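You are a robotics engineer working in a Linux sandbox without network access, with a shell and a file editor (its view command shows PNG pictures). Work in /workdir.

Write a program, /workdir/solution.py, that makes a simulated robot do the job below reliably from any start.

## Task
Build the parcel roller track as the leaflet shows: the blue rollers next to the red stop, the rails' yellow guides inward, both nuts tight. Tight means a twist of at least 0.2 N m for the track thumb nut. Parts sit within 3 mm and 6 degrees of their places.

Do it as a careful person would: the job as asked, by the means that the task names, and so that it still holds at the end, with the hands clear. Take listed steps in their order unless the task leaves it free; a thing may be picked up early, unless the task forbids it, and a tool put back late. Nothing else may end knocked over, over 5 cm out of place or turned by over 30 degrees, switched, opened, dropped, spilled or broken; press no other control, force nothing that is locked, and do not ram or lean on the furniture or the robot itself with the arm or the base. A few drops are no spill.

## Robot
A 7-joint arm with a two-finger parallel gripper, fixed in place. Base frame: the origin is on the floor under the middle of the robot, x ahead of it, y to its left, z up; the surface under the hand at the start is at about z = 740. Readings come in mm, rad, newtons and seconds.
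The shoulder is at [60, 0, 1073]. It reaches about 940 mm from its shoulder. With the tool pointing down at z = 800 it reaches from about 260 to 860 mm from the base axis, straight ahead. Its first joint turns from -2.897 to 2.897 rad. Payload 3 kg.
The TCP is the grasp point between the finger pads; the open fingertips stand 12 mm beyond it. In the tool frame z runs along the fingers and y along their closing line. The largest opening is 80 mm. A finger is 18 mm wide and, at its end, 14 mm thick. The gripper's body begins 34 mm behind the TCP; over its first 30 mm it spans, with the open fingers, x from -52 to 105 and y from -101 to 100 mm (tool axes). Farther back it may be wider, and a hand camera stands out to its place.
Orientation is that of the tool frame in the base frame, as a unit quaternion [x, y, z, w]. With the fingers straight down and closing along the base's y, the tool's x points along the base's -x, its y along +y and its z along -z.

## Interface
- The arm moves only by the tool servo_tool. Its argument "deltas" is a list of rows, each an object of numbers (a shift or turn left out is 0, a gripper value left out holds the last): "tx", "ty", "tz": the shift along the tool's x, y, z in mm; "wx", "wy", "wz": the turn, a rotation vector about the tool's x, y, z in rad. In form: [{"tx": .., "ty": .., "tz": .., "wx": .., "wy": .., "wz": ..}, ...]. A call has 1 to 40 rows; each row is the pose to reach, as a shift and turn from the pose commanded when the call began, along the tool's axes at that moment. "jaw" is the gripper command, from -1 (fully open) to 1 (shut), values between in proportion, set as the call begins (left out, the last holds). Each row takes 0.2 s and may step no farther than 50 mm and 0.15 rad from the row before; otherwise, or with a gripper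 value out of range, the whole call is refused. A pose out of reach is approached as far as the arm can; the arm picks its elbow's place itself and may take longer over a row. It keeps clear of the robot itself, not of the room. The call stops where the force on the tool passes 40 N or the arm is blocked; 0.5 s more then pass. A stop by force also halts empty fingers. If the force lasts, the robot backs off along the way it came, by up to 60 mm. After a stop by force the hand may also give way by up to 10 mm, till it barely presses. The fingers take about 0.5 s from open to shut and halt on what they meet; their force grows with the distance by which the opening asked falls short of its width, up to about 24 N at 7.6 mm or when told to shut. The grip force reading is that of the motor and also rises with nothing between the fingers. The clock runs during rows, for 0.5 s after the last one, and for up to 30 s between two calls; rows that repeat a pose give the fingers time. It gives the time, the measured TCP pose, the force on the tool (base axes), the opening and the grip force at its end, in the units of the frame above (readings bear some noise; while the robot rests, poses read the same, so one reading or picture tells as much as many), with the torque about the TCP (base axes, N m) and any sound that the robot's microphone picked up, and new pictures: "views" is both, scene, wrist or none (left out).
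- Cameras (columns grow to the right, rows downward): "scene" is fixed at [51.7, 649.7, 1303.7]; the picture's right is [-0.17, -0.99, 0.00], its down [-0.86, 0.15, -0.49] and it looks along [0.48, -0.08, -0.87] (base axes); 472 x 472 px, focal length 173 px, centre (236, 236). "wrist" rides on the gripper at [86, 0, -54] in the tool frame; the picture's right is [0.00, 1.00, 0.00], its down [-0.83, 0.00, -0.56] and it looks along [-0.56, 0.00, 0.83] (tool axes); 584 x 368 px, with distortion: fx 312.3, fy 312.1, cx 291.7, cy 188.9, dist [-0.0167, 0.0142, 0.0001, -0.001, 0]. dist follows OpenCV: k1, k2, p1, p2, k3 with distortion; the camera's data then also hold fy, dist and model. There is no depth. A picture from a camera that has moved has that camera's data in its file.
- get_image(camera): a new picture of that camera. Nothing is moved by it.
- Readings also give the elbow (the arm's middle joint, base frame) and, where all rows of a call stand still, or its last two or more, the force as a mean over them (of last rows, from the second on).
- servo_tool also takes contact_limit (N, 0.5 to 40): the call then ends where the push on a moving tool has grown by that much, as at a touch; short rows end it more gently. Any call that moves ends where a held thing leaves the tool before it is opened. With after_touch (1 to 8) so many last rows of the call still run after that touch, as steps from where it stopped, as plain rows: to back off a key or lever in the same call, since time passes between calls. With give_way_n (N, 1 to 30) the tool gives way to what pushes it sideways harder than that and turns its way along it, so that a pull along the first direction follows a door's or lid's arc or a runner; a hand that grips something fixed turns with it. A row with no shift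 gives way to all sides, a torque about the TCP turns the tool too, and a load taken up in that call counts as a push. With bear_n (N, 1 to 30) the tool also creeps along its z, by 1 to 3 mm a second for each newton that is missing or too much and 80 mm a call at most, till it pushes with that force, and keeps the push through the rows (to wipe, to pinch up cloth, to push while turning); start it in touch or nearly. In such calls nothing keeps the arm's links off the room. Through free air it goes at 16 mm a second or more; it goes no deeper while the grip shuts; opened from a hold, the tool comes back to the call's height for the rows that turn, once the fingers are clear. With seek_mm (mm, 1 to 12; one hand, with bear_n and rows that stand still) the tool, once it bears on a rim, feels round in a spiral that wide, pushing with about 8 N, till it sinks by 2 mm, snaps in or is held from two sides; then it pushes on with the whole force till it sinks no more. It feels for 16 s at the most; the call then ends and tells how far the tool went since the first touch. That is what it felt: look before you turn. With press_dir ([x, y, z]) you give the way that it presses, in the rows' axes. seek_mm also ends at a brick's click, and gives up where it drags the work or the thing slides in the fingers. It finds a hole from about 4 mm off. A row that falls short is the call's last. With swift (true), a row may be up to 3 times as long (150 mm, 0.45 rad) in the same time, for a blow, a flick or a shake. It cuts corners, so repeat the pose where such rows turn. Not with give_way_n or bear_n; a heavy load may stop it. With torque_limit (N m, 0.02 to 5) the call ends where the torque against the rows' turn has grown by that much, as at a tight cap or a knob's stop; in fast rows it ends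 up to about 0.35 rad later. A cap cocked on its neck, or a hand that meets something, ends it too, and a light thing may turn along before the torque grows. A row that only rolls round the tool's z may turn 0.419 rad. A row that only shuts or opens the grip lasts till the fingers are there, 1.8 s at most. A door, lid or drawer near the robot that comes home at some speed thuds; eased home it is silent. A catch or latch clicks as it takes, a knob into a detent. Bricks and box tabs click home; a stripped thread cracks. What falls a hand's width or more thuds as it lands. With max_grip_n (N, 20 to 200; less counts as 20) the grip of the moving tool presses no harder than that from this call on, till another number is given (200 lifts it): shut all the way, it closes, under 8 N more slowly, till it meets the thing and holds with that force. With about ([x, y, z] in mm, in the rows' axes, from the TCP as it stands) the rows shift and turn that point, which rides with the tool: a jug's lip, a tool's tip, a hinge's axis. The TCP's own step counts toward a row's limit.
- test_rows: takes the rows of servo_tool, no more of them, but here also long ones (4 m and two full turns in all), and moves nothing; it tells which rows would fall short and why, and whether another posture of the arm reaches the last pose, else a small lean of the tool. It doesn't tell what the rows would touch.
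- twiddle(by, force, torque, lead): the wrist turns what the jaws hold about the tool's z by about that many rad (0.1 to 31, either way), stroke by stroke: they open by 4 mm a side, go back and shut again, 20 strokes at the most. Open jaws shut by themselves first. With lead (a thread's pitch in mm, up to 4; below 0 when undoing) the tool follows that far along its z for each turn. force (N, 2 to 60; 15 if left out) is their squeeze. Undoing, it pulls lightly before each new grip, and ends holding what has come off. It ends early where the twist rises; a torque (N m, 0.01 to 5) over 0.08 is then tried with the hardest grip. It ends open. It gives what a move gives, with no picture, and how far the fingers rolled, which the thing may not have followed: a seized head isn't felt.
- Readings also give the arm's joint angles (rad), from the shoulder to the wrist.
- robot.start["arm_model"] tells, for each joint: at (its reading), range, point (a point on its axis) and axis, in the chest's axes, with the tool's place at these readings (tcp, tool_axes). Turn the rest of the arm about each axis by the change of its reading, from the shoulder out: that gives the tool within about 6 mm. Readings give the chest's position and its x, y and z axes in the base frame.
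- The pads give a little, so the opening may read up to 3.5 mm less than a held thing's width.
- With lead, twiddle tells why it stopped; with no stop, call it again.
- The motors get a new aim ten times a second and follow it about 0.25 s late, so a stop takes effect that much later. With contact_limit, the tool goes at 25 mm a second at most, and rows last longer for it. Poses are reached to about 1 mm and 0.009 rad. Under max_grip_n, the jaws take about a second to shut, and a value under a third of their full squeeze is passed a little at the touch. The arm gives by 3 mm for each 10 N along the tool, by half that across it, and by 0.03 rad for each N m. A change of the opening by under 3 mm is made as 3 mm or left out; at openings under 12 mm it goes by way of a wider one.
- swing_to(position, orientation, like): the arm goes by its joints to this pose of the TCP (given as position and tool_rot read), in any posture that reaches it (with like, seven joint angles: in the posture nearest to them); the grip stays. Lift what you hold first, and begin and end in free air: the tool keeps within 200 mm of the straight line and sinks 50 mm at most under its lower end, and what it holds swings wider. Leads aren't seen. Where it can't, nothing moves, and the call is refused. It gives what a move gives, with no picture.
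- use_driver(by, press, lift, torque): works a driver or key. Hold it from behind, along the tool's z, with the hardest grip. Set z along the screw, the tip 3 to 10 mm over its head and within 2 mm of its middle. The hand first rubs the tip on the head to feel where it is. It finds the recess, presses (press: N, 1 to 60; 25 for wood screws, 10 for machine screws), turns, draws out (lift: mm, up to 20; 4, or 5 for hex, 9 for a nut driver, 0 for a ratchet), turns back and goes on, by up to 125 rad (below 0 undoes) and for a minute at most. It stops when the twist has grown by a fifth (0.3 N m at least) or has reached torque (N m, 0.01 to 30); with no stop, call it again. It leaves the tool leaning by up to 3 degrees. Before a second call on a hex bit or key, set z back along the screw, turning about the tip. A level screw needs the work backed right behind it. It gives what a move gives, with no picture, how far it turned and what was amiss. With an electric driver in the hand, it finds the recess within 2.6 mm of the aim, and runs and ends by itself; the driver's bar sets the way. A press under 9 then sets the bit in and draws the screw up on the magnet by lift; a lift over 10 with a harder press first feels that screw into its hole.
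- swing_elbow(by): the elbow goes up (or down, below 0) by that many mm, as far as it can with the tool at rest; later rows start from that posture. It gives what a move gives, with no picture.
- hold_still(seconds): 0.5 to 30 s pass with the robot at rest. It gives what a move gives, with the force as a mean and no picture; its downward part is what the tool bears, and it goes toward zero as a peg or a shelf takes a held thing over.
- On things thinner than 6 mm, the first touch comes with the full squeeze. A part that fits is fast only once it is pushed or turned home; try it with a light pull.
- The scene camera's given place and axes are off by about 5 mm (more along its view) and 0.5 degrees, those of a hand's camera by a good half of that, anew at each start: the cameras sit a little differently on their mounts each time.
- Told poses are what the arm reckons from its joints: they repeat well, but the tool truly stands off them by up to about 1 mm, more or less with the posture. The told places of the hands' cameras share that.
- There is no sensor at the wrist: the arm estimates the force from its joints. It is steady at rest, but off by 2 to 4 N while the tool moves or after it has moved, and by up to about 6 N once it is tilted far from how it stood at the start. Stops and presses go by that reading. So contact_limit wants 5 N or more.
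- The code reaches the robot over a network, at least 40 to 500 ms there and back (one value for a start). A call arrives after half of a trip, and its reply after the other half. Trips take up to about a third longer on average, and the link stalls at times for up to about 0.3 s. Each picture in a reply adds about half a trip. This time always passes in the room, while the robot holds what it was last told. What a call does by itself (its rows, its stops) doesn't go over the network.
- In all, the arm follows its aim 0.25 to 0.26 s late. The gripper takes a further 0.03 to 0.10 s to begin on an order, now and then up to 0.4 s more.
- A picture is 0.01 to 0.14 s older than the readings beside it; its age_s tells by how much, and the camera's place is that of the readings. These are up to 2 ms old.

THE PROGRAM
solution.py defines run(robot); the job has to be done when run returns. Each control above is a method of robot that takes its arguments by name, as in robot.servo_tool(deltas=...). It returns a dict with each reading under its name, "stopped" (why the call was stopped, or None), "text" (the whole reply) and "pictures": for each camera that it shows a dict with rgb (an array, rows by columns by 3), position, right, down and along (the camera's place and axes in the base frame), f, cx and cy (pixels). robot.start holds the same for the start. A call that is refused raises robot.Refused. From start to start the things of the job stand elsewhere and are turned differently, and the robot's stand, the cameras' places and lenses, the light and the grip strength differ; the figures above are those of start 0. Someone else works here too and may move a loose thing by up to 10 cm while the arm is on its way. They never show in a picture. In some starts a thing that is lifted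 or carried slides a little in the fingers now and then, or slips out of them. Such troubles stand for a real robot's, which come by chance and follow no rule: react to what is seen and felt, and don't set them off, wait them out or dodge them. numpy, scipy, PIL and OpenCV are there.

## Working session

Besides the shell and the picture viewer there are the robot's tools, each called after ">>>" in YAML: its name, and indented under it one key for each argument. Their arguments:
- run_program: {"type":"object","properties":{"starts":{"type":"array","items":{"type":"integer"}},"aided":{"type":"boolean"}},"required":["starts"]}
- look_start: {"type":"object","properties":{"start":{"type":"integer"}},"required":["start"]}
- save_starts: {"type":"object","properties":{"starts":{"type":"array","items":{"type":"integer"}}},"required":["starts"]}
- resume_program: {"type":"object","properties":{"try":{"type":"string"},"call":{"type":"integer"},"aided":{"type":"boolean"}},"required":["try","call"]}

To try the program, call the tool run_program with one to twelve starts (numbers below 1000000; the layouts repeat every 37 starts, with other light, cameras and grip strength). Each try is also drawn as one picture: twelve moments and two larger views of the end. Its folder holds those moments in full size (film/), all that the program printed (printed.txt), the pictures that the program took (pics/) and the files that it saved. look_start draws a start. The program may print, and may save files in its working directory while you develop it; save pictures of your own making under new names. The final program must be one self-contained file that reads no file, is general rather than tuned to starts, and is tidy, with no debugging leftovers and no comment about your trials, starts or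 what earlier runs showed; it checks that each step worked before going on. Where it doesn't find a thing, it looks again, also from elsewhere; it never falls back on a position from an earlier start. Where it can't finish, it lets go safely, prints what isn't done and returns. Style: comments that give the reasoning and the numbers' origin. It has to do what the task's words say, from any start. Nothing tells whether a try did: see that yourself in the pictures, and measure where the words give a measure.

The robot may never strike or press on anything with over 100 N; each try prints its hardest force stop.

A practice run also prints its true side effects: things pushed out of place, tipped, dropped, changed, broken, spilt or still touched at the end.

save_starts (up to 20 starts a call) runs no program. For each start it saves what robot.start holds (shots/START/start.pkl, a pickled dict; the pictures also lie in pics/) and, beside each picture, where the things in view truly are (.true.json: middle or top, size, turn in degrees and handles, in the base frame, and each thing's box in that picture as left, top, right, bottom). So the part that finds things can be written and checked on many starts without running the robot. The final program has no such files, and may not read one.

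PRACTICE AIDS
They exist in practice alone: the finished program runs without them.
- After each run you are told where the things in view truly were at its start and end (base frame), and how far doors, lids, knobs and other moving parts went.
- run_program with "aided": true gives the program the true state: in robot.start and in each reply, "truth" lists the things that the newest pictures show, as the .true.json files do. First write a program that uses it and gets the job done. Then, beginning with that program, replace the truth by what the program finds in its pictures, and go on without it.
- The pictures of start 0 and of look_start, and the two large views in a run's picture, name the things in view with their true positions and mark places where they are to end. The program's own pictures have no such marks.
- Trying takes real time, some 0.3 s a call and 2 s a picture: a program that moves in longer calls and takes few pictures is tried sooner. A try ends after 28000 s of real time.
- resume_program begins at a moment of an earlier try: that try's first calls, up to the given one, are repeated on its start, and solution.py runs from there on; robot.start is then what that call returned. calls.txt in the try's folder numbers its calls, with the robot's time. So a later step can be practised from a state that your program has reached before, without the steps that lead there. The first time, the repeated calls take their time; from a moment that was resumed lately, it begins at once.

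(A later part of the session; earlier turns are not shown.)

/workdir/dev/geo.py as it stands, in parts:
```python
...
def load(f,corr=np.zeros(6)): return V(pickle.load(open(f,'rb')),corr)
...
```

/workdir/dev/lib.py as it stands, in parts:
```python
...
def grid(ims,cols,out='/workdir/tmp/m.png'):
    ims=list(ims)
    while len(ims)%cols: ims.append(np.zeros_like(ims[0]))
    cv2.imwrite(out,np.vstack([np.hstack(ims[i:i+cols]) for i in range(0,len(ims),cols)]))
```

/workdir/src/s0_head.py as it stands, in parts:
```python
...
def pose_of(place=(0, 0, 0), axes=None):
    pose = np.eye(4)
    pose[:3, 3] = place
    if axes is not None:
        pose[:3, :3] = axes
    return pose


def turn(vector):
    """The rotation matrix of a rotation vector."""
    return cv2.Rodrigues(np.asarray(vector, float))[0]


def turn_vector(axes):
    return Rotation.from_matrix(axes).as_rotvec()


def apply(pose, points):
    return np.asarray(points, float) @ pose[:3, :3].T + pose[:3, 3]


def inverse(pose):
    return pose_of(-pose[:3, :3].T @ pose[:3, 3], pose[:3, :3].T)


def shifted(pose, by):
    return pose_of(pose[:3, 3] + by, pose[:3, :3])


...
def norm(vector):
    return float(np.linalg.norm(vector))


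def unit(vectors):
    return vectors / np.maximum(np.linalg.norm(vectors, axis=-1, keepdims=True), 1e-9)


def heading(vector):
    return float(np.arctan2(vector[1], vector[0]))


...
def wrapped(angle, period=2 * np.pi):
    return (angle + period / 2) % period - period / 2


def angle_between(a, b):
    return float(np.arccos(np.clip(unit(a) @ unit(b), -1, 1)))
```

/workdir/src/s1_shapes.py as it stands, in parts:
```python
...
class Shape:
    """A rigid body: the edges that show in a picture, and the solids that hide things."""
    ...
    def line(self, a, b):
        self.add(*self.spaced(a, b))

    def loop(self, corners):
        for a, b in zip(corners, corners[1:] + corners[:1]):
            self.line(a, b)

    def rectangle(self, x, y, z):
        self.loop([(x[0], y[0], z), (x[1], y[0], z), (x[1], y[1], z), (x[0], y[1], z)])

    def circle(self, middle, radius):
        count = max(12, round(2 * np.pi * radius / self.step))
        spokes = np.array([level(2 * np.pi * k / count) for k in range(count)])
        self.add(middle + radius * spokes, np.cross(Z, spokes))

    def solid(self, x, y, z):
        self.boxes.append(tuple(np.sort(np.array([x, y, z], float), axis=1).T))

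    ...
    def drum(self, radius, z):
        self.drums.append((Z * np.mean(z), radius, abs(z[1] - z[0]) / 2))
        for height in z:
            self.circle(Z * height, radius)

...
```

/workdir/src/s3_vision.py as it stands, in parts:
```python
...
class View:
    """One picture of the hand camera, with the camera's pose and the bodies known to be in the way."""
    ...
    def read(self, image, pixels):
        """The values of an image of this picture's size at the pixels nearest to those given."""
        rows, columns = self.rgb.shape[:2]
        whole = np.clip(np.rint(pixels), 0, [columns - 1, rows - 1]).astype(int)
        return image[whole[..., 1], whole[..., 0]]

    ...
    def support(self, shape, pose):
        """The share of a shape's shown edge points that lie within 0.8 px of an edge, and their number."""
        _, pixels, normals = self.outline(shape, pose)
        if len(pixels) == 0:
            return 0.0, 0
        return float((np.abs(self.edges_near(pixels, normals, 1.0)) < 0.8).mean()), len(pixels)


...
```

```bash
cd /workdir && cat src/s3_vision.py dev/lib.py dev/parfit.py dev/base.py
```

```text
# ---------------------------------------------------------------- pictures

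def told_mount(reply):
    """The hand camera's pose in the tool frame, as the robot tells it."""
    picture = reply["pictures"]["wrist"]
    axes = Rotation.from_matrix(np.array([picture["right"], picture["down"], picture["along"]]).T)
    return inverse(tool_pose(reply)) @ pose_of(picture["position"], axes.as_matrix())


class View:
    """One picture of the hand camera, with the camera's pose and the bodies known to be in the way."""

    def __init__(self, reply, mount):
        picture = reply["pictures"]["wrist"]
        self.rgb = np.asarray(picture["rgb"], np.float32)
        self.tool = tool_pose(reply)
        self.pose = self.tool @ mount     # from the tool's pose, so that the arm's own error cancels
        self.focal = np.array([picture["f"], picture.get("fy", picture["f"])])
        self.centre = np.array([picture["cx"], picture["cy"]])
        self.lens = np.array(picture.get("dist", np.zeros(5)), float)
        self.fingers = finger_shape(reply["width"], margin=1.0)
        self.screens = []                 # (shape, pose) of other bodies that may hide things

    @property
    def eye(self):
        return self.pose[:3, 3]

    def project(self, points, pose=None):
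        """Pixels of points in the base frame; what is behind the camera lands far outside."""
        pose = self.pose if pose is None else pose
        seen = (points - pose[:3, 3]) @ pose[:3, :3]
        depth = np.maximum(seen[..., 2], 1e-3)
        x, y = np.clip(seen[..., 0] / depth, -2, 2), np.clip(seen[..., 1] / depth, -2, 2)
        k1, k2, p1, p2, k3 = self.lens
        r2 = x * x + y * y
        gain = 1 + r2 * (k1 + r2 * (k2 + r2 * k3))
        bent = np.stack([x * gain + 2 * p1 * x * y + p2 * (r2 + 2 * x * x),
                         y * gain + 2 * p2 * x * y + p1 * (r2 + 2 * y * y)], axis=-1)
        return bent * self.focal + self.centre

    def rays(self, pixels):
        matrix = np.array([[self.focal[0], 0, self.centre[0]], [0, self.focal[1], self.centre[1]], [0, 0, 1]])
        flat = cv2.undistortPoints(np.asarray(pixels, float).reshape(-1, 1, 2), matrix, self.lens).reshape(-1, 2)
        return np.c_[flat, np.ones(len(flat))] @ self.pose[:3, :3].T

    def land(self, pixels, height):
        """Where the pixels' rays meet the level plane at this height."""
        rays = self.rays(pixels)
        return self.eye + rays * ((height - self.eye[2]) / np.minimum(rays[:, 2], -1e-3))[:, None]

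    def inside(self, pixels, border=4):
        rows, columns = self.rgb.shape[:2]
        return ((pixels > border) & (pixels < np.array([columns, rows]) - 1 - border)).all(-1)

    def read(self, image, pixels):
        """The values of an image of this picture's size at the pixels nearest to those given."""
        rows, columns = self.rgb.shape[:2]
        whole = np.clip(np.rint(pixels), 0, [columns - 1, rows - 1]).astype(int)
        return image[whole[..., 1], whole[..., 0]]

    def shows(self, points):
        """Which points are in the picture and behind neither the fingers nor a known body."""
        shown = self.inside(self.project(points))
        for shape, pose in [(self.fingers, self.tool)] + self.screens:
            back = inverse(pose)
            shown &= ~shape.hides(apply(back, points), apply(back, self.eye))
        return shown

    def outline(self, shape, pose):
        """A shape's edge points that show (own coordinates), their pixels and the edges' normals there."""
        points, tangents = shape.outline(apply(inverse(pose), self.eye))
        shown = self.shows(apply(pose, points))
        points, tangents = points[shown], tangents[shown]
        pixels = self.project(apply(pose, points))
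        along = unit(self.project(apply(pose, points + 0.2 * tangents)) - pixels)
        return points, pixels, np.c_[-along[:, 1], along[:, 0]]

    @cached_property
    def channels(self):
        """Brightness and two colour differences. The cream blocks differ from the grey table
        by only 8 % in blue, but colour has little grain, so that difference counts double."""
        red, green, blue = np.moveaxis(self.rgb, 2, 0)
        return np.dstack([(red + green + blue) / 3, red + green - 2 * blue, (red - green) / 2])

    def edges_near(self, pixels, normals, reach):
        """For each pixel, how far along its normal the clearest edge within reach lies (nan: none)."""
        steps = np.arange(-np.ceil(2 * reach) - 5, np.ceil(2 * reach) + 6) / 2
        along = np.c_[normals[:, 1], -normals[:, 0]]
        spots = (pixels[:, None, None] + steps[None, :, None, None] * normals[:, None, None]
                 + np.arange(-1, 2)[None, None, :, None] * along[:, None, None])
        spots = spots.reshape(len(pixels), -1, 2).astype(np.float32)
        strip = cv2.remap(self.channels, spots, None, cv2.INTER_CUBIC, borderMode=cv2.BORDER_REPLICATE)
        profile = strip.reshape(len(pixels), len(steps), 3, 3).mean(2)
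        slope = 2 * np.linalg.norm(gaussian_filter1d(profile, 1.2, axis=1, order=1, mode="nearest"), axis=2)
        before, here, after = slope[:, 4:-6], slope[:, 5:-5], slope[:, 6:-4]
        steps = steps[5:-5]
        # An edge changes by over 2.5 % of the brightness per pixel; soft shadows and grain stay under that.
        floor = 0.8 + 0.02 * profile[:, :, 0].mean(1, keepdims=True)
        peaks = np.where((here >= before) & (here > after) & (here > floor), np.sqrt(here), 0)
        best = (peaks * np.exp(-0.5 * (steps / reach) ** 2)).argmax(1)
        pick = np.arange(len(pixels)), best
        bend = np.minimum(before[pick] - 2 * here[pick] + after[pick], -1e-6)
        offsets = steps[best] + 0.25 * (before[pick] - after[pick]) / bend
        return np.where(peaks[pick] > 0, offsets, np.nan)

    def match(self, shape, pose, reach):
        """Pairs a shape's edge points with edges in the picture: points, edge pixels, normals."""
        points, pixels, normals = self.outline(shape, pose)
        if len(points) == 0:
            return points, pixels, normals
        offsets = self.edges_near(pixels, normals, reach)
        found = np.isfinite(offsets)
        return points[found], (pixels + offsets[:, None] * normals)[found], normals[found]

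    def support(self, shape, pose):
        """The share of a shape's shown edge points that lie within 0.8 px of an edge, and their number."""
        _, pixels, normals = self.outline(shape, pose)
        if len(pixels) == 0:
            return 0.0, 0
        return float((np.abs(self.edges_near(pixels, normals, 1.0)) < 0.8).mean()), len(pixels)


def misfit(view, pairs, pose, camera=None):
    """How far, in pixels, each paired point lies from its edge."""
    points, pixels, normals = pairs
    return ((view.project(apply(pose, points), camera) - pixels) * normals).sum(1)


def solve(residuals, start, spread):
    """Robust least squares, with each unknown drawn lightly to zero on the scale of its spread."""
    def both(x):
        return np.r_[residuals(x * spread), 0.3 * x]
    return least_squares(both, start / spread, loss="cauchy", f_scale=0.5, max_nfev=12).x * spread


def fit(views, shape, guess, spread, axes=np.eye(3), reaches=(4, 3, 2, 1.5, 1)):
    """Moves a shape until its edges lie on the pictures'. spread tells for three shifts and three
    turns along the axes how far off the guess may be; zero holds that one fixed."""
    spread = np.array(spread, float)
    free = spread > 0

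    def moved(x):
        twist = np.zeros(6)
        twist[free] = x
        return nudged(guess, twist, axes)

    x = np.zeros(free.sum())
    for reach in reaches:
        pairs = [view.match(shape, moved(x), reach) for view in views]
        x = solve(lambda x: np.concatenate([misfit(*each, moved(x)) for each in zip(views, pairs)]),
                  x, spread[free])
    return moved(x)


import pickle,glob,os,sys
_src=''.join(open(f).read() for f in sorted(glob.glob('/workdir/src/s*.py')))
exec(compile(_src,'solution','exec'))
def overlay(v,items,sc=2,crop=None):
    im=cv2.resize(v.rgb[:,:,::-1].astype('u1'),None,fx=sc,fy=sc,interpolation=cv2.INTER_CUBIC)
    for sh,po in items:
        _,px,n=v.outline(sh,po)
        if not len(px): continue
        off=v.edges_near(px,n,1.0)
        for u,o in zip((px+0.5)*sc-0.5,off):
            cv2.circle(im,(int(round(u[0])),int(round(u[1]))),1 if sc>2 else 0,(0,255,0) if abs(o)<0.8 else (255,0,255),-1)
    if crop is not None:
        c=((v.project(np.array(crop[0],float))+0.5)*sc).astype(int); h=crop[1]
        im=cv2.copyMakeBorder(im,h,h,h,h,0); c=np.clip(c,0,[im.shape[1]-2*h,im.shape[0]-2*h]); im=im[c[1]:c[1]+2*h,c[0]:c[0]+2*h]
    return im
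def grid(ims,cols,out='/workdir/tmp/m.png'):
    ims=list(ims)
    while len(ims)%cols: ims.append(np.zeros_like(ims[0]))
    cv2.imwrite(out,np.vstack([np.hstack(ims[i:i+cols]) for i in range(0,len(ims),cols)]))
exec(open('dev/lib.py').read())
def frame(g):
    L,Yo,Yi,py,pl,pw,sx,sl,sw,sz,il,iw,fz=g; s=Shape(5)
    for k in(-1,1):
        s.rectangle((-L,L),(k*Yi,k*Yo),28); s.solid((-L,L),(k*Yi,k*Yo),(0,28))
        for x in(-100,-50,0,50,100): s.rectangle((x-pl,x+pl),(k*py-pw,k*py+pw),28)
        for x in(-125,0,125): s.solid((x-6,x+6),(k*81-6,k*81+6),(28,58))
        s.line((-L,k*Yi,fz),(L,k*Yi,fz)); s.line((k*L,-Yi,fz),(k*L,Yi,fz))
    s.rectangle((sx-sl,sx+sl),(-sw,sw),sz); s.rectangle((sx-il,sx+il),(-iw,iw),sz); s.solid((sx-sl,sx+sl),(-sw,sw),(0,sz))
    return s
def block(g):
    L,W,H,a,b,c,d=g; s=Shape(1.6)
    pr=[(-L,0),(L,0),(L,H),(a,H),(b,c),(b,d),(-b,d),(-b,c),(-a,H),(-L,H)]
    for y in(-W,W): s.loop([(x,y,z) for x,z in pr])
    for x,z in pr: s.line((x,-W,z),(x,W,z))
    s.solid((-L,L),(-W,W),(0,d))
    for k in(-1,1): s.solid((k*b,k*L),(-W,W),(0,c)); s.solid((k*a,k*L),(-W,W),(0,H))
    return s
def stop(g):
    s=Shape(3); s.box((-g[0],g[0]),(-g[1],g[1]),(0,g[2])); return s
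def nut(g):
    s=Shape(2); s.drum(g[0],(0,g[1])); s.drum(g[2],(g[1],g[3])); return s
def rail(g):
    L,y0,y1,y2,t,H,r,hx=g; s=Shape(4.1)
    s.rectangle((-L,L),(y1,y2),t); s.rectangle((-L,L),(y0,y1),H); s.solid((-L,L),(y0,y2),(0,t)); s.solid((-L,L),(y0,y1),(0,H)); s.line((-L,y0,0),(L,y0,0))
    for x in(-hx,0,hx): s.circle(np.array([x,0,t]),r)
    return s
def roller(g):
    s=Shape(3); s.drum(g[0],(-g[1],g[1])); s.drum(g[2],(-g[3],g[3])); return s
def parfit(make,g0,groups,mounts=None,reaches=(5,3,2,1.5,1,1)):
    # groups: list of (views,pose,freemask)
    g0=np.array(g0,float); ng=len(g0); xs=np.zeros(ng+sum(sum(f) for _,_,f in groups)+(6*len(groups) if mounts else 0))
    def unpack(x):
        k=ng; P=[];M=[]
        for _,p,f in groups:
            t=np.zeros(6); t[np.array(f,bool)]=x[k:k+sum(f)]; k+=sum(f); t[3:]*=0.01; P.append(nudged(p,t))
            if mounts: t=x[k:k+6]*[1,1,1,.01,.01,.01]; k+=6; M.append(nudged(np.eye(4),t))
            else: M.append(None)
        return P,M
    for reach in reaches:
        g=g0+xs[:ng]; sh=make(g); P,M=unpack(xs); obs=[]
        for (vs,_,_),p,m in zip(groups,P,M):
            o=[]
            for v in vs:
                if m is not None: v.pose=v.told@m
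                pts,pix,n=v.match(sh,p,reach)
                eye=apply(inverse(p),v.eye)
                def allpts(s):
                    s.hides=lambda a,b:np.zeros(len(a),bool); return s.outline(eye)[0]
                A=allpts(make(g)); idx=[np.argmin(((A-q)**2).sum(1)) for q in pts]
                D=[]
                for j in range(ng):
                    for e in (1e-3,-1e-3):
                        B=allpts(make(g+e*np.eye(ng)[j]))
                        if len(B)==len(A): break
                    D.append((B-A)[idx]/e)
                o.append((pts,np.array(D),pix,n))
            obs.append(o)
        x0=xs.copy()
        def res(x):
            P,M=unpack(x); out=[]
            for (vs,_,_),p,m,o in zip(groups,P,M,obs):
                for v,(pts,D,pix,n) in zip(vs,o):
                    if len(pts): out.append(misfit(v,(pts+np.tensordot(x[:ng]-x0[:ng],D,1),pix,n),p,None if m is None else v.told@m))
            return np.r_[np.concatenate(out),x*0.1]
        r=least_squares(res,xs,loss='cauchy',f_scale=0.4); xs=r.x
    print(make.__name__,(g0+xs[:ng]).round(2).tolist(),'med',np.median(abs(r.fun)).round(2))
    return g0+xs[:ng],*unpack(xs)
S=(0,5,7,10); R={s:[(f.split('_')[-1][:-4],pickle.load(open(f,'rb'))) for f in sorted(glob.glob(f'runs/009_start{s}/v*.pkl'))] for s in S}
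def tp(t,z=740): return pose_of([*t['centre'][:2],z],turn(Z*t['yaw']*DEG))
import numpy as np, cv2, pickle
from scipy.spatial.transform import Rotation as Rot
def Rz(a):
    c,s=np.cos(a),np.sin(a); return np.array([[c,-s,0],[s,c,0],[0,0,1.]])
def down(yaw,pitch=0.0):
    return Rz(yaw)@Rot.from_rotvec([0,-pitch,0]).as_matrix()@np.diag([-1.,1,-1])
CAM=np.array([86.,0,-54])
class Arm:
    def __init__(s,robot):
        s.r=robot; s.last=robot.start
        s.p=np.array(s.last['position'],float); s.R=Rot.from_quat(s.last['tool_rot']).as_matrix(); s.n=0
    def meas(s):
        return np.array(s.last['position'],float),Rot.from_quat(s.last['tool_rot']).as_matrix()
    def go(s,p=None,R=None,step=40,astep=0.14,hold=0,**kw):
        p=s.p if p is None else np.array(p,float); R=s.R if R is None else R
        p0,R0=s.meas()
        d=R0.T@(p-p0); w=Rot.from_matrix(R0.T@R).as_rotvec()
        n=int(max(1,np.ceil(np.linalg.norm(d)/step),np.ceil(np.linalg.norm(w)/astep)))
        rows=[dict(zip(('tx','ty','tz','wx','wy','wz'),map(float,np.r_[d,w]*min(i,n)/n))) for i in range(1,n+1+hold)]
        s.last=s.r.servo_tool(deltas=rows,**kw)
        s.p,s.R=p,R
        if s.last['stopped'] or 'reach' in s.last['text']:
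            print('STOP',s.last['stopped'],[l for l in s.last['text'].split('\n') if 'reach' in l]); s.p,s.R=s.meas()
        return s.last
    def snap(s,name=None):
        r=s.r.get_image(camera='wrist')
        if name: pickle.dump((r,s.last),open(name+'.pkl','wb'))
        return r
```

View /workdir/start0/pics/000_wrist.png

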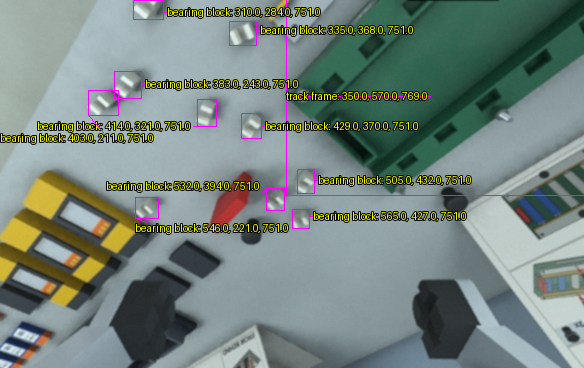

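```bash
cd /workdir && ls runs/009_start0 runs/009_start0/pics | head -80; cat shots/0/*true.json | head -c 2500; ls shots/0 shots/0/pics; cat dev/base2.py; cat tmp/mont.py
```

```text
runs/009_start0:
calls.txt
film
film.png
pics
printed.txt
solution.py
v00_frame.pkl
v01_frame.pkl
v02_frame.pkl
v03_frame.pkl
v04_frame.pkl
v05_frame.pkl
v06_frame.pkl
v07_frame.pkl
v08_parts.pkl
v09_parts.pkl
v10_parts.pkl
v11_parts.pkl
v12_rail.pkl
v13_rail.pkl
v14_roller.pkl
v15_roller.pkl
v16_roller.pkl
v17_roller.pkl
v18_roller.pkl
v19_roller.pkl
v20_rail.pkl
v21_rail.pkl
v22_rail.pkl
v23_rail.pkl
v24_stop.pkl
v25_stop.pkl
v26_stop.pkl
v27_stop.pkl
v28_nut.pkl
v29_nut.pkl
v30_nut.pkl
v31_nut.pkl
v32_block.pkl
v33_block.pkl
v34_block.pkl
v35_block.pkl

runs/009_start0/pics:
000_scene.json
000_scene.png
000_wrist.json
000_wrist.png
002_wrist.json
002_wrist.png
003_wrist.json
003_wrist.png
004_wrist.json
004_wrist.png
006_wrist.json
006_wrist.png
007_wrist.json
007_wrist.png
008_wrist.json
008_wrist.png
010_wrist.json
010_wrist.png
011_wrist.json
011_wrist.png
013_wrist.json
013_wrist.png
014_wrist.json
014_wrist.png
016_wrist.json
016_wrist.png
017_wrist.json
017_wrist.png
019_wrist.json
019_wrist.png
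020_wrist.json
020_wrist.png
022_wrist.json
022_wrist.png
023_wrist.json
shots/0:
pics
start.pkl

shots/0/pics:
000_scene.json
000_scene.png
000_scene.true.json
000_wrist.json
000_wrist.png
000_wrist.true.json
def run(robot):
    a=Arm(robot)
    T=robot.start['truth']
    k=[0]
    def view(target,yaw,dist,pitch=0,name=None,zmin=830):
        R=down(np.radians(yaw),np.radians(pitch))
        along=R@np.array([-0.56,0,0.83])
        c=np.array(target,float)-along*dist
        p=c-R@CAM; p[2]=max(p[2],zmin)
        r=a.go(p,R,hold=2,views='wrist')
        pickle.dump(r,open(f'v{k[0]:02d}_{name}.pkl','wb')); k[0]+=1
        return r
    a.go([380,450,1000],down(np.radians(45)),views='none')
    f=[t for t in T if t['name']=='track frame'][0]; c=np.array(f['centre'],float); y=f['yaw']
    view(c,y+90,300,-15,'frame')
    view(c,y+90,220,0,'frame')
    view(c,y+135,220,0,'frame')
    view(c,y+180,220,0,'frame')
    view(c,y+225,220,0,'frame')
    view(c,y+135,260,-10,'frame')
    view(c,y+45,220,0,'frame')
    view(c,y+10,220,0,'frame')
    things={}
    for tgt,name in (([480,330,750],'parts'),([540,450,750],'parts'),([210,470,750],'rail'),([120,720,760],'roller')):
        for yaw in (45,110):
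            r=view(tgt,yaw,260,-8,name)
            for t in r['truth']: things[(t['name'],tuple(t['centre']))]=t
    for nm,n in (('steel roller',1),('guide rail',1),('red end stop',1),('track thumb nut',1),('bearing block',1)):
        ts=sorted([t for t in things.values() if t['name']==nm],key=lambda t:np.hypot(*t['centre'][:2]))[:n]
        for t in ts:
            for yaw in (0,60,120,180):
                view(t['centre'],yaw,170,0,nm.split()[-1],zmin=835)
import sys, cv2, numpy as np
out=sys.argv[1]; cols=int(sys.argv[2]); sc=float(sys.argv[3]); fs=sys.argv[4:]
ims=[]
for f in fs:
    im=cv2.imread(f); im=cv2.resize(im,None,fx=sc,fy=sc,interpolation=cv2.INTER_CUBIC if sc>=1 else cv2.INTER_AREA)
    cv2.putText(im,f.split('/')[-1][:-4],(3,14),0,0.5,(0,0,255),1); ims.append(im)
H=max(i.shape[0] for i in ims); W=max(i.shape[1] for i in ims)
ims=[cv2.copyMakeBorder(i,0,H-i.shape[0],0,W-i.shape[1],0) for i in ims]
while len(ims)%cols: ims.append(np.zeros_like(ims[0]))
cv2.imwrite(out,np.vstack([np.hstack(ims[i:i+cols]) for i in range(0,len(ims),cols)]))cat: 'shots/0/*true.json': No such file or directory
```

```bash
cd /workdir && cat > tmp/q.py <<'E'
exec(open('dev/lib.py').read())
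fs=['009_start0/v01_frame','009_start5/v08_parts','009_start7/v10_parts','009_start10/v12_rail','009_start5/v14_roller','009_start7/v32_block']
ims=[pickle.load(open(f'runs/{f}.pkl','rb'))['pictures']['wrist']['rgb'][:,:,::-1] for f in fs]
grid([cv2.resize(np.ascontiguousarray(i),None,fx=1.3,fy=1.3,interpolation=cv2.INTER_CUBIC) for i in ims],2)
import json
print(json.dumps(json.load(open('shots/0/pics/000_scene.true.json')))[:3000])
E
python tmp/q.py
```

```text
{"time_s": 0.0, "things": [{"name": "track frame", "centre": [350.0, 570.0, 769.0], "size": [284.0, 178.0, 58.0], "yaw": -43.0, "tilt": 0, "foot_top_z": [740.0, 798.0], "box": [201, 197, 286, 283]}, {"name": "bearing block", "centre": [310.0, 284.0, 751.0], "size": [20.0, 12.0, 22.0], "yaw": -42.0, "tilt": 0, "foot_top_z": [740.0, 762.0], "box": [321, 230, 328, 238]}, {"name": "bearing block", "centre": [383.0, 243.0, 751.0], "size": [20.0, 12.0, 22.0], "yaw": -43.0, "tilt": 0, "foot_top_z": [740.0, 762.0]}, {"name": "bearing block", "centre": [546.0, 221.0, 751.0], "size": [20.0, 12.0, 22.0], "yaw": -63.0, "tilt": 0, "foot_top_z": [740.0, 762.0]}, {"name": "bearing block", "centre": [335.0, 368.0, 751.0], "size": [20.0, 12.0, 22.0], "yaw": -68.0, "tilt": 0, "foot_top_z": [740.0, 762.0], "box": [296, 228, 304, 236]}, {"name": "bearing block", "centre": [414.0, 321.0, 751.0], "size": [20.0, 12.0, 22.0], "yaw": -24.0, "tilt": 0, "foot_top_z": [740.0, 762.0], "box": [302, 209, 307, 217]}, {"name": "bearing block", "centre": [403.0, 211.0, 751.0], "size": [20.0, 12.0, 22.0], "yaw": -54.0, "tilt": 0, "foot_top_z": [740.0, 762.0]}, {"name": "bearing block", "centre": [505.0, 432.0, 751.0], "size": [20.0, 12.0, 22.0], "yaw": -35.0, "tilt": 0, "foot_top_z": [740.0, 762.0]}, {"name": "bearing block", "centre": [532.0, 394.0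, 751.0], "size": [20.0, 12.0, 22.0], "yaw": -53.0, "tilt": 0, "foot_top_z": [740.0, 762.0]}, {"name": "bearing block", "centre": [565.0, 427.0, 751.0], "size": [20.0, 12.0, 22.0], "yaw": -65.0, "tilt": 0, "foot_top_z": [740.0, 762.0]}, {"name": "bearing block", "centre": [429.0, 370.0, 751.0], "size": [20.0, 12.0, 22.0], "yaw": -38.0, "tilt": 0, "foot_top_z": [740.0, 762.0]}, {"name": "steel roller", "centre": [124.0, 719.0, 759.0], "size": [26.0, 139.0, 26.0], "yaw": 40.0, "tilt": 0, "foot_top_z": [746.0, 772.0], "box": [192, 291, 227, 331]}, {"name": "steel roller", "centre": [167.0, 755.0, 759.0], "size": [26.0, 139.0, 26.0], "yaw": 40.0, "tilt": 0, "foot_top_z": [746.0, 772.0], "box": [178, 279, 213, 317]}, {"name": "steel roller", "centre": [253.0, 827.0, 759.0], "size": [26.0, 139.0, 26.0], "yaw": 40.0, "tilt": 0, "foot_top_z": [746.0, 772.0], "box": [154, 257, 189, 291]}, {"name": "blue brake roller", "centre": [81.0, 683.0, 759.0], "size": [26.0, 139.0, 26.0], "yaw": 40.0, "tilt": 0, "foot_top_z": [746.0, 772.0], "box": [206, 303, 241, 347]}, {"name": "blue brake roller", "centre": [210.0, 791.0, 759.0], "size": [26.0, 139.0, 26.0], "yaw": 40.0, "tilt": 0, "foot_top_z": [746.0, 772.0], "box": [166, 268, 201, 303]}]}
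```

View /workdir/tmp/m.png

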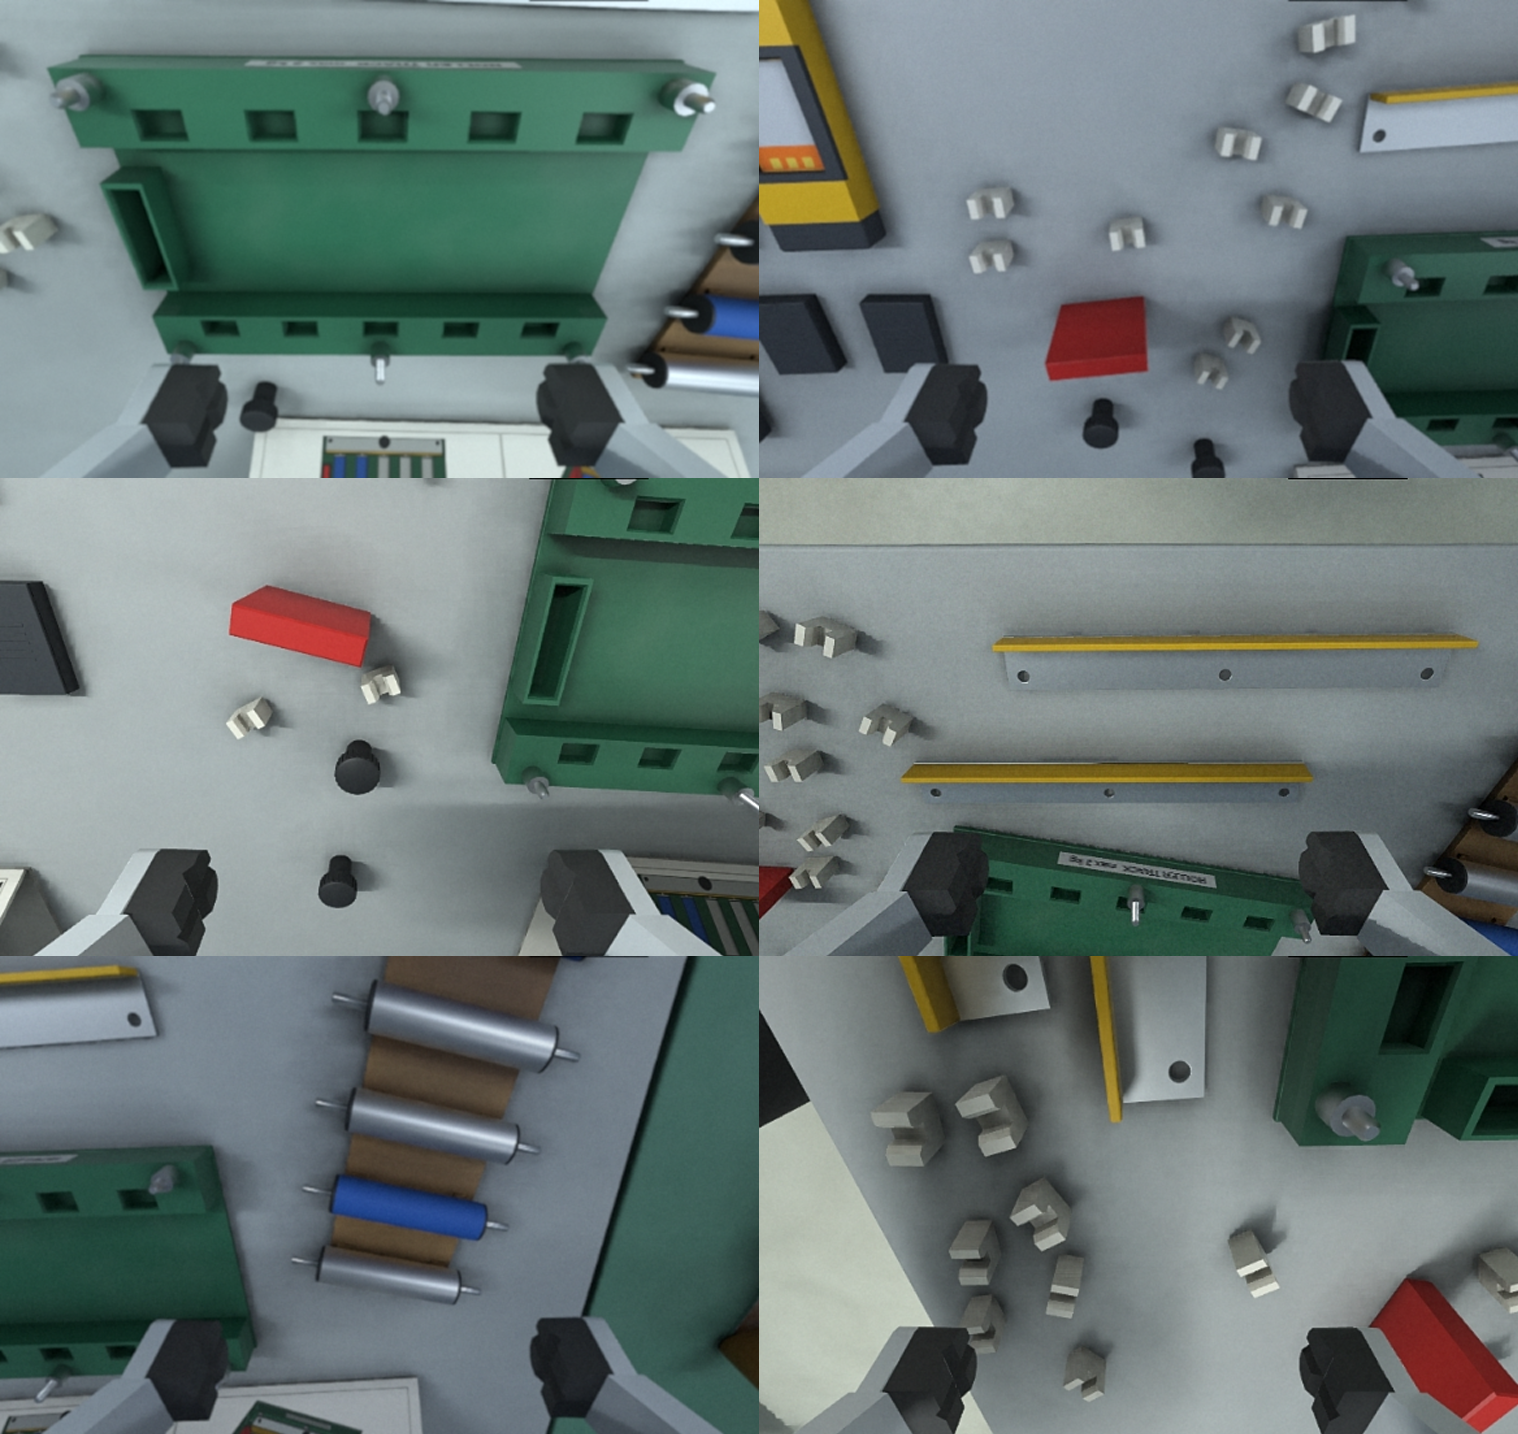

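```bash
cd /workdir && cat > tmp/q.py <<'E'
import pickle,json,glob,numpy as np,collections
s=pickle.load(open('shots/0/start.pkl','rb'))
print(s['arm_model']); print([k for k in s])
names=collections.Counter()
for i in range(37):
    for f in glob.glob(f'shots/{i}/pics/*.true.json'):
        for t in json.load(open(f))['things']: names[t['name']]+=1
print(names)
for i in (0,1,5,11,16):
    s=pickle.load(open(f'shots/{i}/start.pkl','rb')); print(i,s['position'],s['chest position'],s['arm_model']['joints'][1] if 'joints' in s['arm_model'] else '')
E
python tmp/q.py; cat runs/009_start0/printed.txt | tail -5
```

```text
{'at': [0.91612, -0.03281, 0.00593, 2.21674, 0.00035, 0.95784, 0.92171], 'range': [[-2.86234, 2.86234], [-1.72788, 1.72788], [-2.86234, 2.86234], [0.10472, 3.03687], [-2.86234, 2.86234], [-0.57596, 3.12414], [-3.64774, 2.07694]], 'point': [[60.0, 0.0, 0.0], [60.0, 0.0, 0.0], [53.7, -8.2, 315.8], [103.5, 57.5, 318.5], [322.0, 345.5, 165.0], [322.0, 345.5, 165.0], [375.1, 415.6, 58.0]], 'axis': [[0.0, 0.0, 1.0], [-0.7932, 0.6089, 0.0], [-0.02, -0.0261, 0.9995], [-0.7968, 0.6043, -0.0002], [0.4943, 0.6516, -0.5755], [-0.7967, 0.6044, 0.0], [-0.0001, -0.0001, -1.0]], 'slides': [False, False, False, False, False, False, False], 'tcp': [375.1, 415.6, -42.0], 'tool_axes': [[-1.0, 0.0, 0.0001], [0.0, 1.0, -0.0001], [-0.0001, -0.0001, -1.0]]}
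['stopped', 'text', 'time_s', 'position', 'tool_rot', 'contact_force', 'moment', 'width', 'grasp_force', 'joint angles', 'elbow', 'chest position', 'chest axes', 'pictures', 'arm_model']
Counter({'bearing block': 692, 'steel roller': 222, 'blue brake roller': 148, 'track frame': 74, 'guide rail': 30, 'red end stop': 8, 'track thumb nut': 6, 'hand scanner': 4})
0 [375.1, 415.7, 1031.0] [0.0, -0.0, 1073.0] 
1 [469.0, 195.2, 1089.0] [-0.1, 0.1, 1073.0] 
5 [402.2, 81.9, 1077.3] [0.0, 0.0, 1072.9] 
11 [396.2, 395.6, 1034.1] [-0.2, 0.2, 1073.2] 
16 [392.4, -212.9, 985.1] [0.0, -0.0, 1073.2] 
STOP None ['out of reach, approached as far as the arm can: row 21 (row 21: joint 7 at its end (1 is at the shoulder); short by 12.0 mm and 0.157 rad)']
STOP None ['out of reach, approached as far as the arm can: row 1 (row 1: joint 7 at its end (1 is at the shoulder); short by 4.0 mm and 0.14 rad)']
STOP None ['out of reach, approached as far as the arm can: row 1 (row 1: joint 7 at its end (1 is at the shoulder); short by 3.0 mm and 0.14 rad)']
```

```bash
cd /workdir && cat > src/s2_parts.py <<'E'
# ---------------------------------------------------------------- the kit and the hand
# All sizes are measured from pictures of the parts, to about 0.2 mm.

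TABLE = 740.0
WALL_TOP = 28.0                           # heights above the table
BOSS_TOP = 40.0
STATIONS = (-100, -50, 0, 50, 100)        # of the pockets, along the frame
POCKET_Y, PIN_Y, PIN_X, SOCKET_X = 64.0, 81.0, 125.0, 129.5


def frame_shape():
    """x points to the end with the socket; the wall with the label is the one at -y."""
    shape = Shape(5)
    shape.solid((-141.5, 141.5), (-88, 88), (0, 4))
    for side in (-1, 1):
        wall = (side * 53.4, side * 88)
        shape.solid((-141.5, 141.5), wall, (0, WALL_TOP))
        shape.rectangle((-141.5, 141.5), wall, WALL_TOP)
        shape.line((-141.5, wall[0], 4), (141.5, wall[0], 4))
        for x in STATIONS:
            shape.rectangle((x - 11.15, x + 11.15), (side * POCKET_Y - 7.15, side * POCKET_Y + 7.15), WALL_TOP)
        for x, top in ((-PIN_X, 52), (0, 58), (PIN_X, 52)):
            shape.drums.append((np.array([x, side * PIN_Y, (WALL_TOP + BOSS_TOP) / 2]), 6, 6))
            shape.drums.append((np.array([x, side * PIN_Y, (BOSS_TOP + top) / 2]), 3, (top - BOSS_TOP) / 2))
    shape.solid((SOCKET_X - 10.4, SOCKET_X + 10.4), (-34.5, 34.5), (0, 26))
    for x, y in ((10.4, 34.5), (8.3, 31.2)):
        shape.rectangle((SOCKET_X - x, SOCKET_X + x), (-y, y), 26)
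    return shape


def block_shape():
    """20 x 12 x 20 with a chamfered slot for the axle across its top."""
    shape = Shape(1.6)
    profile = [(-10, 0), (10, 0), (10, 20), (5.2, 20), (3.3, 17), (3.3, 12),
               (-3.3, 12), (-3.3, 17), (-5.2, 20), (-10, 20)]
    for y in (-6, 6):
        shape.loop([(x, y, z) for x, z in profile])
    for x, z in profile:
        shape.line((x, -6, z), (x, 6, z))
    shape.solid((-10, 10), (-6, 6), (0, 12))
    for side in (-1, 1):
        shape.solid((side * 3.3, side * 10), (-6, 6), (0, 17))
        shape.solid((side * 5.2, side * 10), (-6, 6), (0, 20))
    return shape


def roller_shape():
    """The origin is its middle and z its axis."""
    shape = Shape(3)
    shape.drum(13, (-49.5, 49.5))
    shape.drum(3, (-69, 69))
    return shape


def stop_shape():
    shape = Shape(3)
    shape.box((-7, 7), (-30, 30), (0, 60))
    return shape


def rail_shape():
    """The origin is the middle hole; the yellow guide stands on the plate's edge at -y."""
    shape = Shape(4)
    for y, top in (((-21, 9), 2), ((-25, -21), 19.8)):
        shape.solid((-135, 135), y, (0, top))
        shape.rectangle((-135, 135), y, top)
    shape.line((-135, -25, 0), (135, -25, 0))
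    for x in (-PIN_X, 0, PIN_X):
        shape.circle(np.array([x, 0, 2]), 3.6)
    return shape


def nut_shape():
    shape = Shape(2)
    shape.drum(9.2, (0, 19))
    shape.drum(13.6, (19, 28.8))
    return shape


def finger_shape(opening, margin=0.0):
    """Both fingers in the tool frame: 18 wide and 14 thick at the pads, then flaring to 27."""
    shape = Shape(4)
    for side in (-1, 1):
        for inner, outer, z in ((0, 14, (-6, 12)), (8, 19, (-12, -6)), (11, 24, (-18, -12)), (13, 27, (-34, -18))):
            shape.solid((-9 - margin, 9 + margin),
                        side * (opening / 2 + np.array([inner - margin, outer + margin])),
                        (z[0], z[1] + margin))
    return shape


def tool_pose(reply):
    return pose_of(reply["position"], Rotation.from_quat(reply["tool_rot"]).as_matrix())


FRAME_SHAPE = frame_shape()


E
cat > src/s5_arm.py <<'E'
# ---------------------------------------------------------------- the arm

DOWN = np.diag([-1.0, 1.0, -1.0])         # fingers down, the camera looking along +x


def facing(yaw, pitch=0.0):
    """Tool axes with the camera looking along this heading; pitch raises the view."""
    return turn(Z * yaw) @ turn(-Y * pitch) @ DOWN


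class Arm:
    """Moves the tool through poses in the base frame and keeps the latest readings."""

    def __init__(self, robot):
        self.robot = robot
        self.reply = robot.start
        self.shoulder = np.add(robot.start["chest position"], robot.start["arm_model"]["point"][1])

    @property
    def pose(self):
        return tool_pose(self.reply)

    @property
    def width(self):
        return self.reply["width"]

    def bearing(self, place):
        return heading(place - self.shoulder)

    def split(self, pose):
        """A pose as seven numbers that can be blended: place, lean and yaw. The yaw is counted
        the way the last joint can turn: from 119 degrees right of the arm's bearing to 209 left."""
        axis = np.cross(-Z, pose[:3, 2])
        lean = unit(axis) * angle_between(-Z, pose[:3, 2])
        yaw = heading(-turn(-lean) @ pose[:3, 0])
        middle = self.bearing(pose[:3, 3]) + 45 * DEG
        return np.r_[pose[:3, 3], lean, middle + wrapped(yaw - middle)]

    def between(self, start, goal, stride=45.0, swing=0.13):
        """Poses from start to goal in steps that the servo takes (50 mm and 0.15 rad at most)."""
        a, b = self.split(start), self.split(goal)
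        count = int(np.ceil(max(norm((b - a)[:3]) / stride, norm((b - a)[3:]) / swing, 1e-3)))
        blends = (a + (b - a) * k / count for k in range(1, count + 1))
        return [pose_of(each[:3], turn(each[3:6]) @ facing(each[6])) for each in blends]

    def rows(self, poses):
        back = inverse(self.pose)
        steps = [back @ pose for pose in poses]
        return [dict(zip(("tx", "ty", "tz", "wx", "wy", "wz"),
                         map(float, np.r_[step[:3, 3], turn_vector(step[:3, :3])]))) for step in steps]

    def servo(self, poses, opening=None, **options):
        if opening is not None:
            options["jaw"] = float(np.clip(1 - opening / 40, -1, 1))
        self.reply = self.robot.servo_tool(deltas=self.rows(poses), **options)
        return self.reply

    def go(self, *goals, stride=45.0, rest=1, **options):
        poses = []
        for goal in goals:
            poses += self.between(poses[-1] if poses else self.pose, goal, stride)
        poses += [goals[-1]] * rest
        while poses:
            chunk, poses = poses[:20], poses[20:]
            self.servo(chunk, **{**options, **({"views": "none"} if poses else {})})
            if self.reply["stopped"]:
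                break
        return self.reply


E
cat > dev/exp1.py <<'E'
import pickle
def run(robot):
    arm=Arm(robot); mount=pickle.loads(MOUNTS)[0]
    def err(g):
        d=inverse(g)@arm.pose; return d[:3,3].round(2),(turn_vector(d[:3,:3])/DEG).round(2)
    def say(tag,g=None):
        r=arm.reply; print(tag,r['stopped'],np.round(r['position'],1),'F',r['contact_force'],r.get('mean force'),'M',r['moment'],'w',r['width'],r['grasp_force'],err(g) if g is not None else '')
        extra=[l for l in r['text'].split('\n') if not any(l.startswith(k) for k in('time_s','position','tool_rot','contact_force','moment','width','grasp_force','joint','elbow','mean force'))]
        if extra: print('    ',extra)
    k=[0]
    def view():
        pickle.dump(arm.reply,open(f'e{k[0]:02d}.pkl','wb')); k[0]+=1
        return View(arm.reply,mount)
    def look(target,yaw,dist):
        ax=facing(yaw); cam=ax@mount[:3,:3]
        g=pose_of(target-cam[:,2]*dist-ax@mount[:3,3],ax); arm.go(g,views='wrist',rest=2); say('look',g); return view()
    F=pose_of([350,570,740],turn(Z*-43*DEG)); fy=-43*DEG
    vs=[look(F[:3,3]+Z*20,fy+a*DEG,220) for a in(90,150)]
    F=fit(vs,FRAME_SHAPE,F,(2,2,1,0,0,.02)); print(F[:3,3],heading(F[:3,0])/DEG,[v.support(FRAME_SHAPE,F) for v in vs])
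    B=block_shape()
    for n,(b,x,y) in enumerate((((383,243,-43),0,64),((403,211,-54),50,64),((310,284,-42),0,-64))):
        P=pose_of([b[0],b[1],740],turn(Z*b[2]*DEG))
        G=pose_of([0,0,26],facing(90*DEG))
        arm.go(shifted(arm.pose,Z*(860-arm.pose[2,3])),shifted(P@G,Z*90),shifted(P@G,Z*45),views='wrist',rest=2,opening=60); say('hover',shifted(P@G,Z*45))
        v=view(); P=fit([v],B,P,(2,2,0,0,0,.1)); print(P[:3,3],heading(P[:3,0])/DEG,v.support(B,P))
        if v.support(B,P)[0]<0.6: continue
        arm.go(shifted(P@G,Z*15),opening=27,rest=2); say('pre',shifted(P@G,Z*15))
        arm.go(P@G,contact_limit=8); say('down',P@G)
        arm.go(P@G); say('again',P@G)
        arm.go(P@G,opening=0,rest=0); say('shut',P@G)
        held=inverse(arm.pose)@P
        T=F@pose_of([x,y,28])
        g=shifted(T@inverse(held),Z*6)
        arm.go(shifted(P@G,Z*75),shifted(g,Z*40),g,views='wrist',rest=2); say('above',g)
        v=view()
        H=fit([v],B,arm.pose@held,(1,1,1,.03,.03,.03)); d=inverse(arm.pose@held)@H; print('in hand',d[:3,3].round(2),(turn_vector(d[:3,:3])/DEG).round(2),v.support(B,H))
        v.screens=[(B,H)]
        F2=fit([v],FRAME_SHAPE,F,(1,1,1,0,0,.01)); print('frame',apply(inverse(T),apply(F2,[x,y,28])).round(2),v.support(FRAME_SHAPE,F2))
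        held=inverse(arm.pose)@H; T=F2@pose_of([x,y,28]); g=T@inverse(held)
        arm.go(shifted(g,Z*3),rest=2); say('aim',shifted(g,Z*3))
        arm.go(shifted(g,Z*3),rest=2); say('aim',shifted(g,Z*3))
        for dz in (-3,-7,-10,-13,-16):
            arm.go(shifted(g,Z*dz),contact_limit=10,stride=2,rest=2); say(f'in {dz}',g)
            if arm.reply['stopped']: break
        arm.go(arm.pose,opening=27,rest=2); say('open',g)
        arm.go(shifted(g,Z*40),views='wrist',rest=2); v=view()
        H=fit([v],B,shifted(T,-Z*11),(.5,.5,3,0,0,0)); print('placed',apply(inverse(F2),H[:3,3]))
        print([t for t in arm.reply['truth'] if t['name']=='bearing block' and t['centre'][2]>755])
E
cat > dev/mk.py <<'E'
import sys,glob,pickle
src=''.join(open(f).read() for f in sorted(glob.glob('/workdir/src/s*.py')))
for f in sys.argv[1:]:
    src+='\n'+open(f).read()
if 'MOUNTS' in src: src+='\nMOUNTS=%r\n'%pickle.dumps({k:v.tolist() for k,v in pickle.load(open('/workdir/tmp/mounts.pkl','rb')).items()})
src=src.replace('pickle.loads(MOUNTS)[0]','np.array(pickle.loads(MOUNTS)[0])')
open('/workdir/solution.py','w').write(src.rstrip()+'\n')
E
python dev/mk.py dev/exp1.py && python -c "import solution,pickle;print(pickle.loads(solution.MOUNTS)[0])"
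```

```text
[[0.0014949985166462561, -0.8243614201709963, -0.5660618463675968, 85.77311281675054], [0.9999970070372586, 0.00013611072134169308, 0.002442824266463278, -0.6809300478567062], [-0.0019367229952968132, -0.5660638041842362, 0.8243591563733068, -51.02633436046543], [0.0, 0.0, 0.0, 1.0]]
```

>>> run_program:
  starts: [0]
  aided: true

```text
start 0: the program ran to its end; ended at 66 s after 40 calls; force stops 1, the hardest at 40 N; side effects: none; picture: runs/010_start0/film.png
truly, at the start (base frame, mm): track frame middle [350.0, 570.0, 769.0], turned -43.0 degrees; bearing block middle [310.0, 284.0, 751.0], turned -42.0 degrees; bearing block middle [383.0, 243.0, 751.0], turned -43.0 degrees; bearing block middle [546.0, 221.0, 751.0], turned -63.0 degrees; bearing block middle [335.0, 368.0, 751.0], turned -68.0 degrees; bearing block middle [414.0, 321.0, 751.0], turned -24.0 degrees; bearing block middle [403.0, 211.0, 751.0], turned -54.0 degrees; bearing block middle [505.0, 432.0, 751.0], turned -35.0 degrees; bearing block middle [532.0, 394.0, 751.0], turned -53.0 degrees; bearing block middle [565.0, 427.0, 751.0], turned -65.0 degrees; bearing block middle [429.0, 370.0, 751.0], turned -38.0 degrees; steel roller middle [124.0, 719.0, 759.0], turned 40.0 degrees; steel roller middle [167.0, 755.0, 759.0], turned 40.0 degrees; steel roller middle [253.0, 827.0, 759.0], turned 40.0 degrees; blue brake roller middle [81.0, 683.0, 759.0], turned 40.0 degrees; blue brake roller middle [210.0, 791.0, 759.0], turned 40.0 degrees
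truly, at the end (base frame, mm): track frame middle [350.0, 570.0, 769.0], turned -43.0 degrees; bearing block middle [306.0, 524.0, 771.0], turned -45.0 degrees; bearing block middle [394.0, 617.0, 771.0], turned -43.0 degrees; bearing block middle [430.0, 582.0, 771.0], turned -43.0 degrees; bearing block middle [505.0, 432.0, 751.0], turned -35.0 degrees; steel roller middle [124.0, 719.0, 759.0], turned 40.0 degrees; steel roller middle [167.0, 755.0, 759.0], turned 40.0 degrees; steel roller middle [253.0, 827.0, 759.0], turned 40.0 degrees; blue brake roller middle [81.0, 683.0, 759.0], turned 40.0 degrees; blue brake roller middle [210.0, 791.0, 759.0], turned 40.0 degrees; guide rail middle [180.0, 449.0, 751.0], turned -52.0 degrees; guide rail middle [237.0, 500.0, 751.0], turned -45.0 degrees; track thumb nut middle [529.0, 625.0, 756.0], turned -31.0 degrees; ribbed board middle [167.0, 755.0, 745.0], turned -50.0 degrees; track leaflet middle [482.0, 860.0, 873.0], turned -45.0 degrees
 so far: 1, the hardest at 40 N']
in hand [-0.44 -1.04  0.39] [0.21 1.84 1.63] (0.7222222222222222, 90)
frame [-0.07 -0.38 -0.14] (0.864406779661017, 177)
aim None [306.7 523.8 795.8] F [0.6, 0.2, 0.0] [0.72, 0.1, 0.03] M [0.08, -0.02, -0.14] w 19.5 24.0 (array([-0.08, -0.79,  0.61]), array([-0.05, -0.04,  0.17]))
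     ['chest position: [0.0, -0.0, 1073.0]', 'chest axes: [[1.0, 0.0, 0.0], [0.0, 1.0, 0.0], [0.0, 0.0, 1.0]]', 'stops so far: 1, the hardest at 40 N']
aim None [305.8 523.8 796.8] F [0.3, -0.5, 0.3] [0.36, -0.44, 0.3] M [0.11, -0.09, -0.19] w 19.5 23.6 (array([ 0.55, -0.19, -0.41]), array([-0.05, -0.05,  0.06]))
     ['chest position: [0.0, -0.0, 1073.0]', 'chest axes: [[1.0, 0.0, 0.0], [0.0, 1.0, 0.0], [0.0, 0.0, 1.0]]', 'stops so far: 1, the hardest at 40 N']
in -3 None [305.2 524.5 793.3] F [-1.2, -2.6, 5.7] [-1.25, -2.58, 5.68] M [0.13, -0.04, -0.07] w 19.5 23.6 (array([0.47, 0.75, 0.06]), array([-0.05, -0.05,  0.06]))
     ['chest position: [-0.1, -0.2, 1073.0]', 'chest axes: [[1.0, 0.0, 0.0001], [0.0, 1.0, 0.0002], [-0.0001, -0.0002, 1.0]]', 'stops so far: 1, the hardest at 40 N']
in -7 stopped in row 4: the force on the tool changed by as much as was asked; the commanded pose now lies on the row's line, as far along as the tool got [305.7 524.  785.9] F [1.1, -0.8, 0.6] None M [0.3, 0.1, -0.13] w 19.5 24.1 (array([0.51, 0.27, 7.48]), array([-0.03,  0.21,  0.06]))
     ['chest position: [0.0, -0.0, 1073.0]', 'chest axes: [[1.0, 0.0, 0.0], [0.0, 1.0, 0.0], [0.0, 0.0, 1.0]]', 'stops so far: 1, the hardest at 40 N', "stopped in row 4: the force on the tool changed by as much as was asked; the commanded pose now lies on the row's line, as far along as the tool got"]
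open None [306.7 524.7 785.9] F [1.7, 1.3, -0.6] [1.5, 0.79, -0.33] M [0.05, 0.11, -0.17] w 27.6 0.0 (array([-0.69,  0.05,  7.49]), array([-0.03,  0.21,  0.06]))
     ['chest position: [0.0, -0.0, 1073.0]', 'chest axes: [[1.0, 0.0, 0.0], [0.0, 1.0, 0.0], [0.0, 0.0, 1.0]]', 'stops so far: 1, the hardest at 40 N']
placed [ -0.15051316 -65.16741353  21.77747428]
[{'name': 'bearing block', 'centre': [306.0, 524.0, 771.0], 'size': [20.0, 12.0, 22.0], 'yaw': -45.0, 'tilt': 0, 'foot_top_z': [760.0, 782.0]}, {'name': 'bearing block', 'centre': [394.0, 617.0, 771.0], 'size': [20.0, 12.0, 22.0], 'yaw': -43.0, 'tilt': 0, 'foot_top_z': [760.0, 782.0]}, {'name': 'bearing block', 'centre': [430.0, 582.0, 771.0], 'size': [20.0, 12.0, 22.0], 'yaw': -43.0, 'tilt': 0, 'foot_top_z': [760.0, 782.0]}]
```

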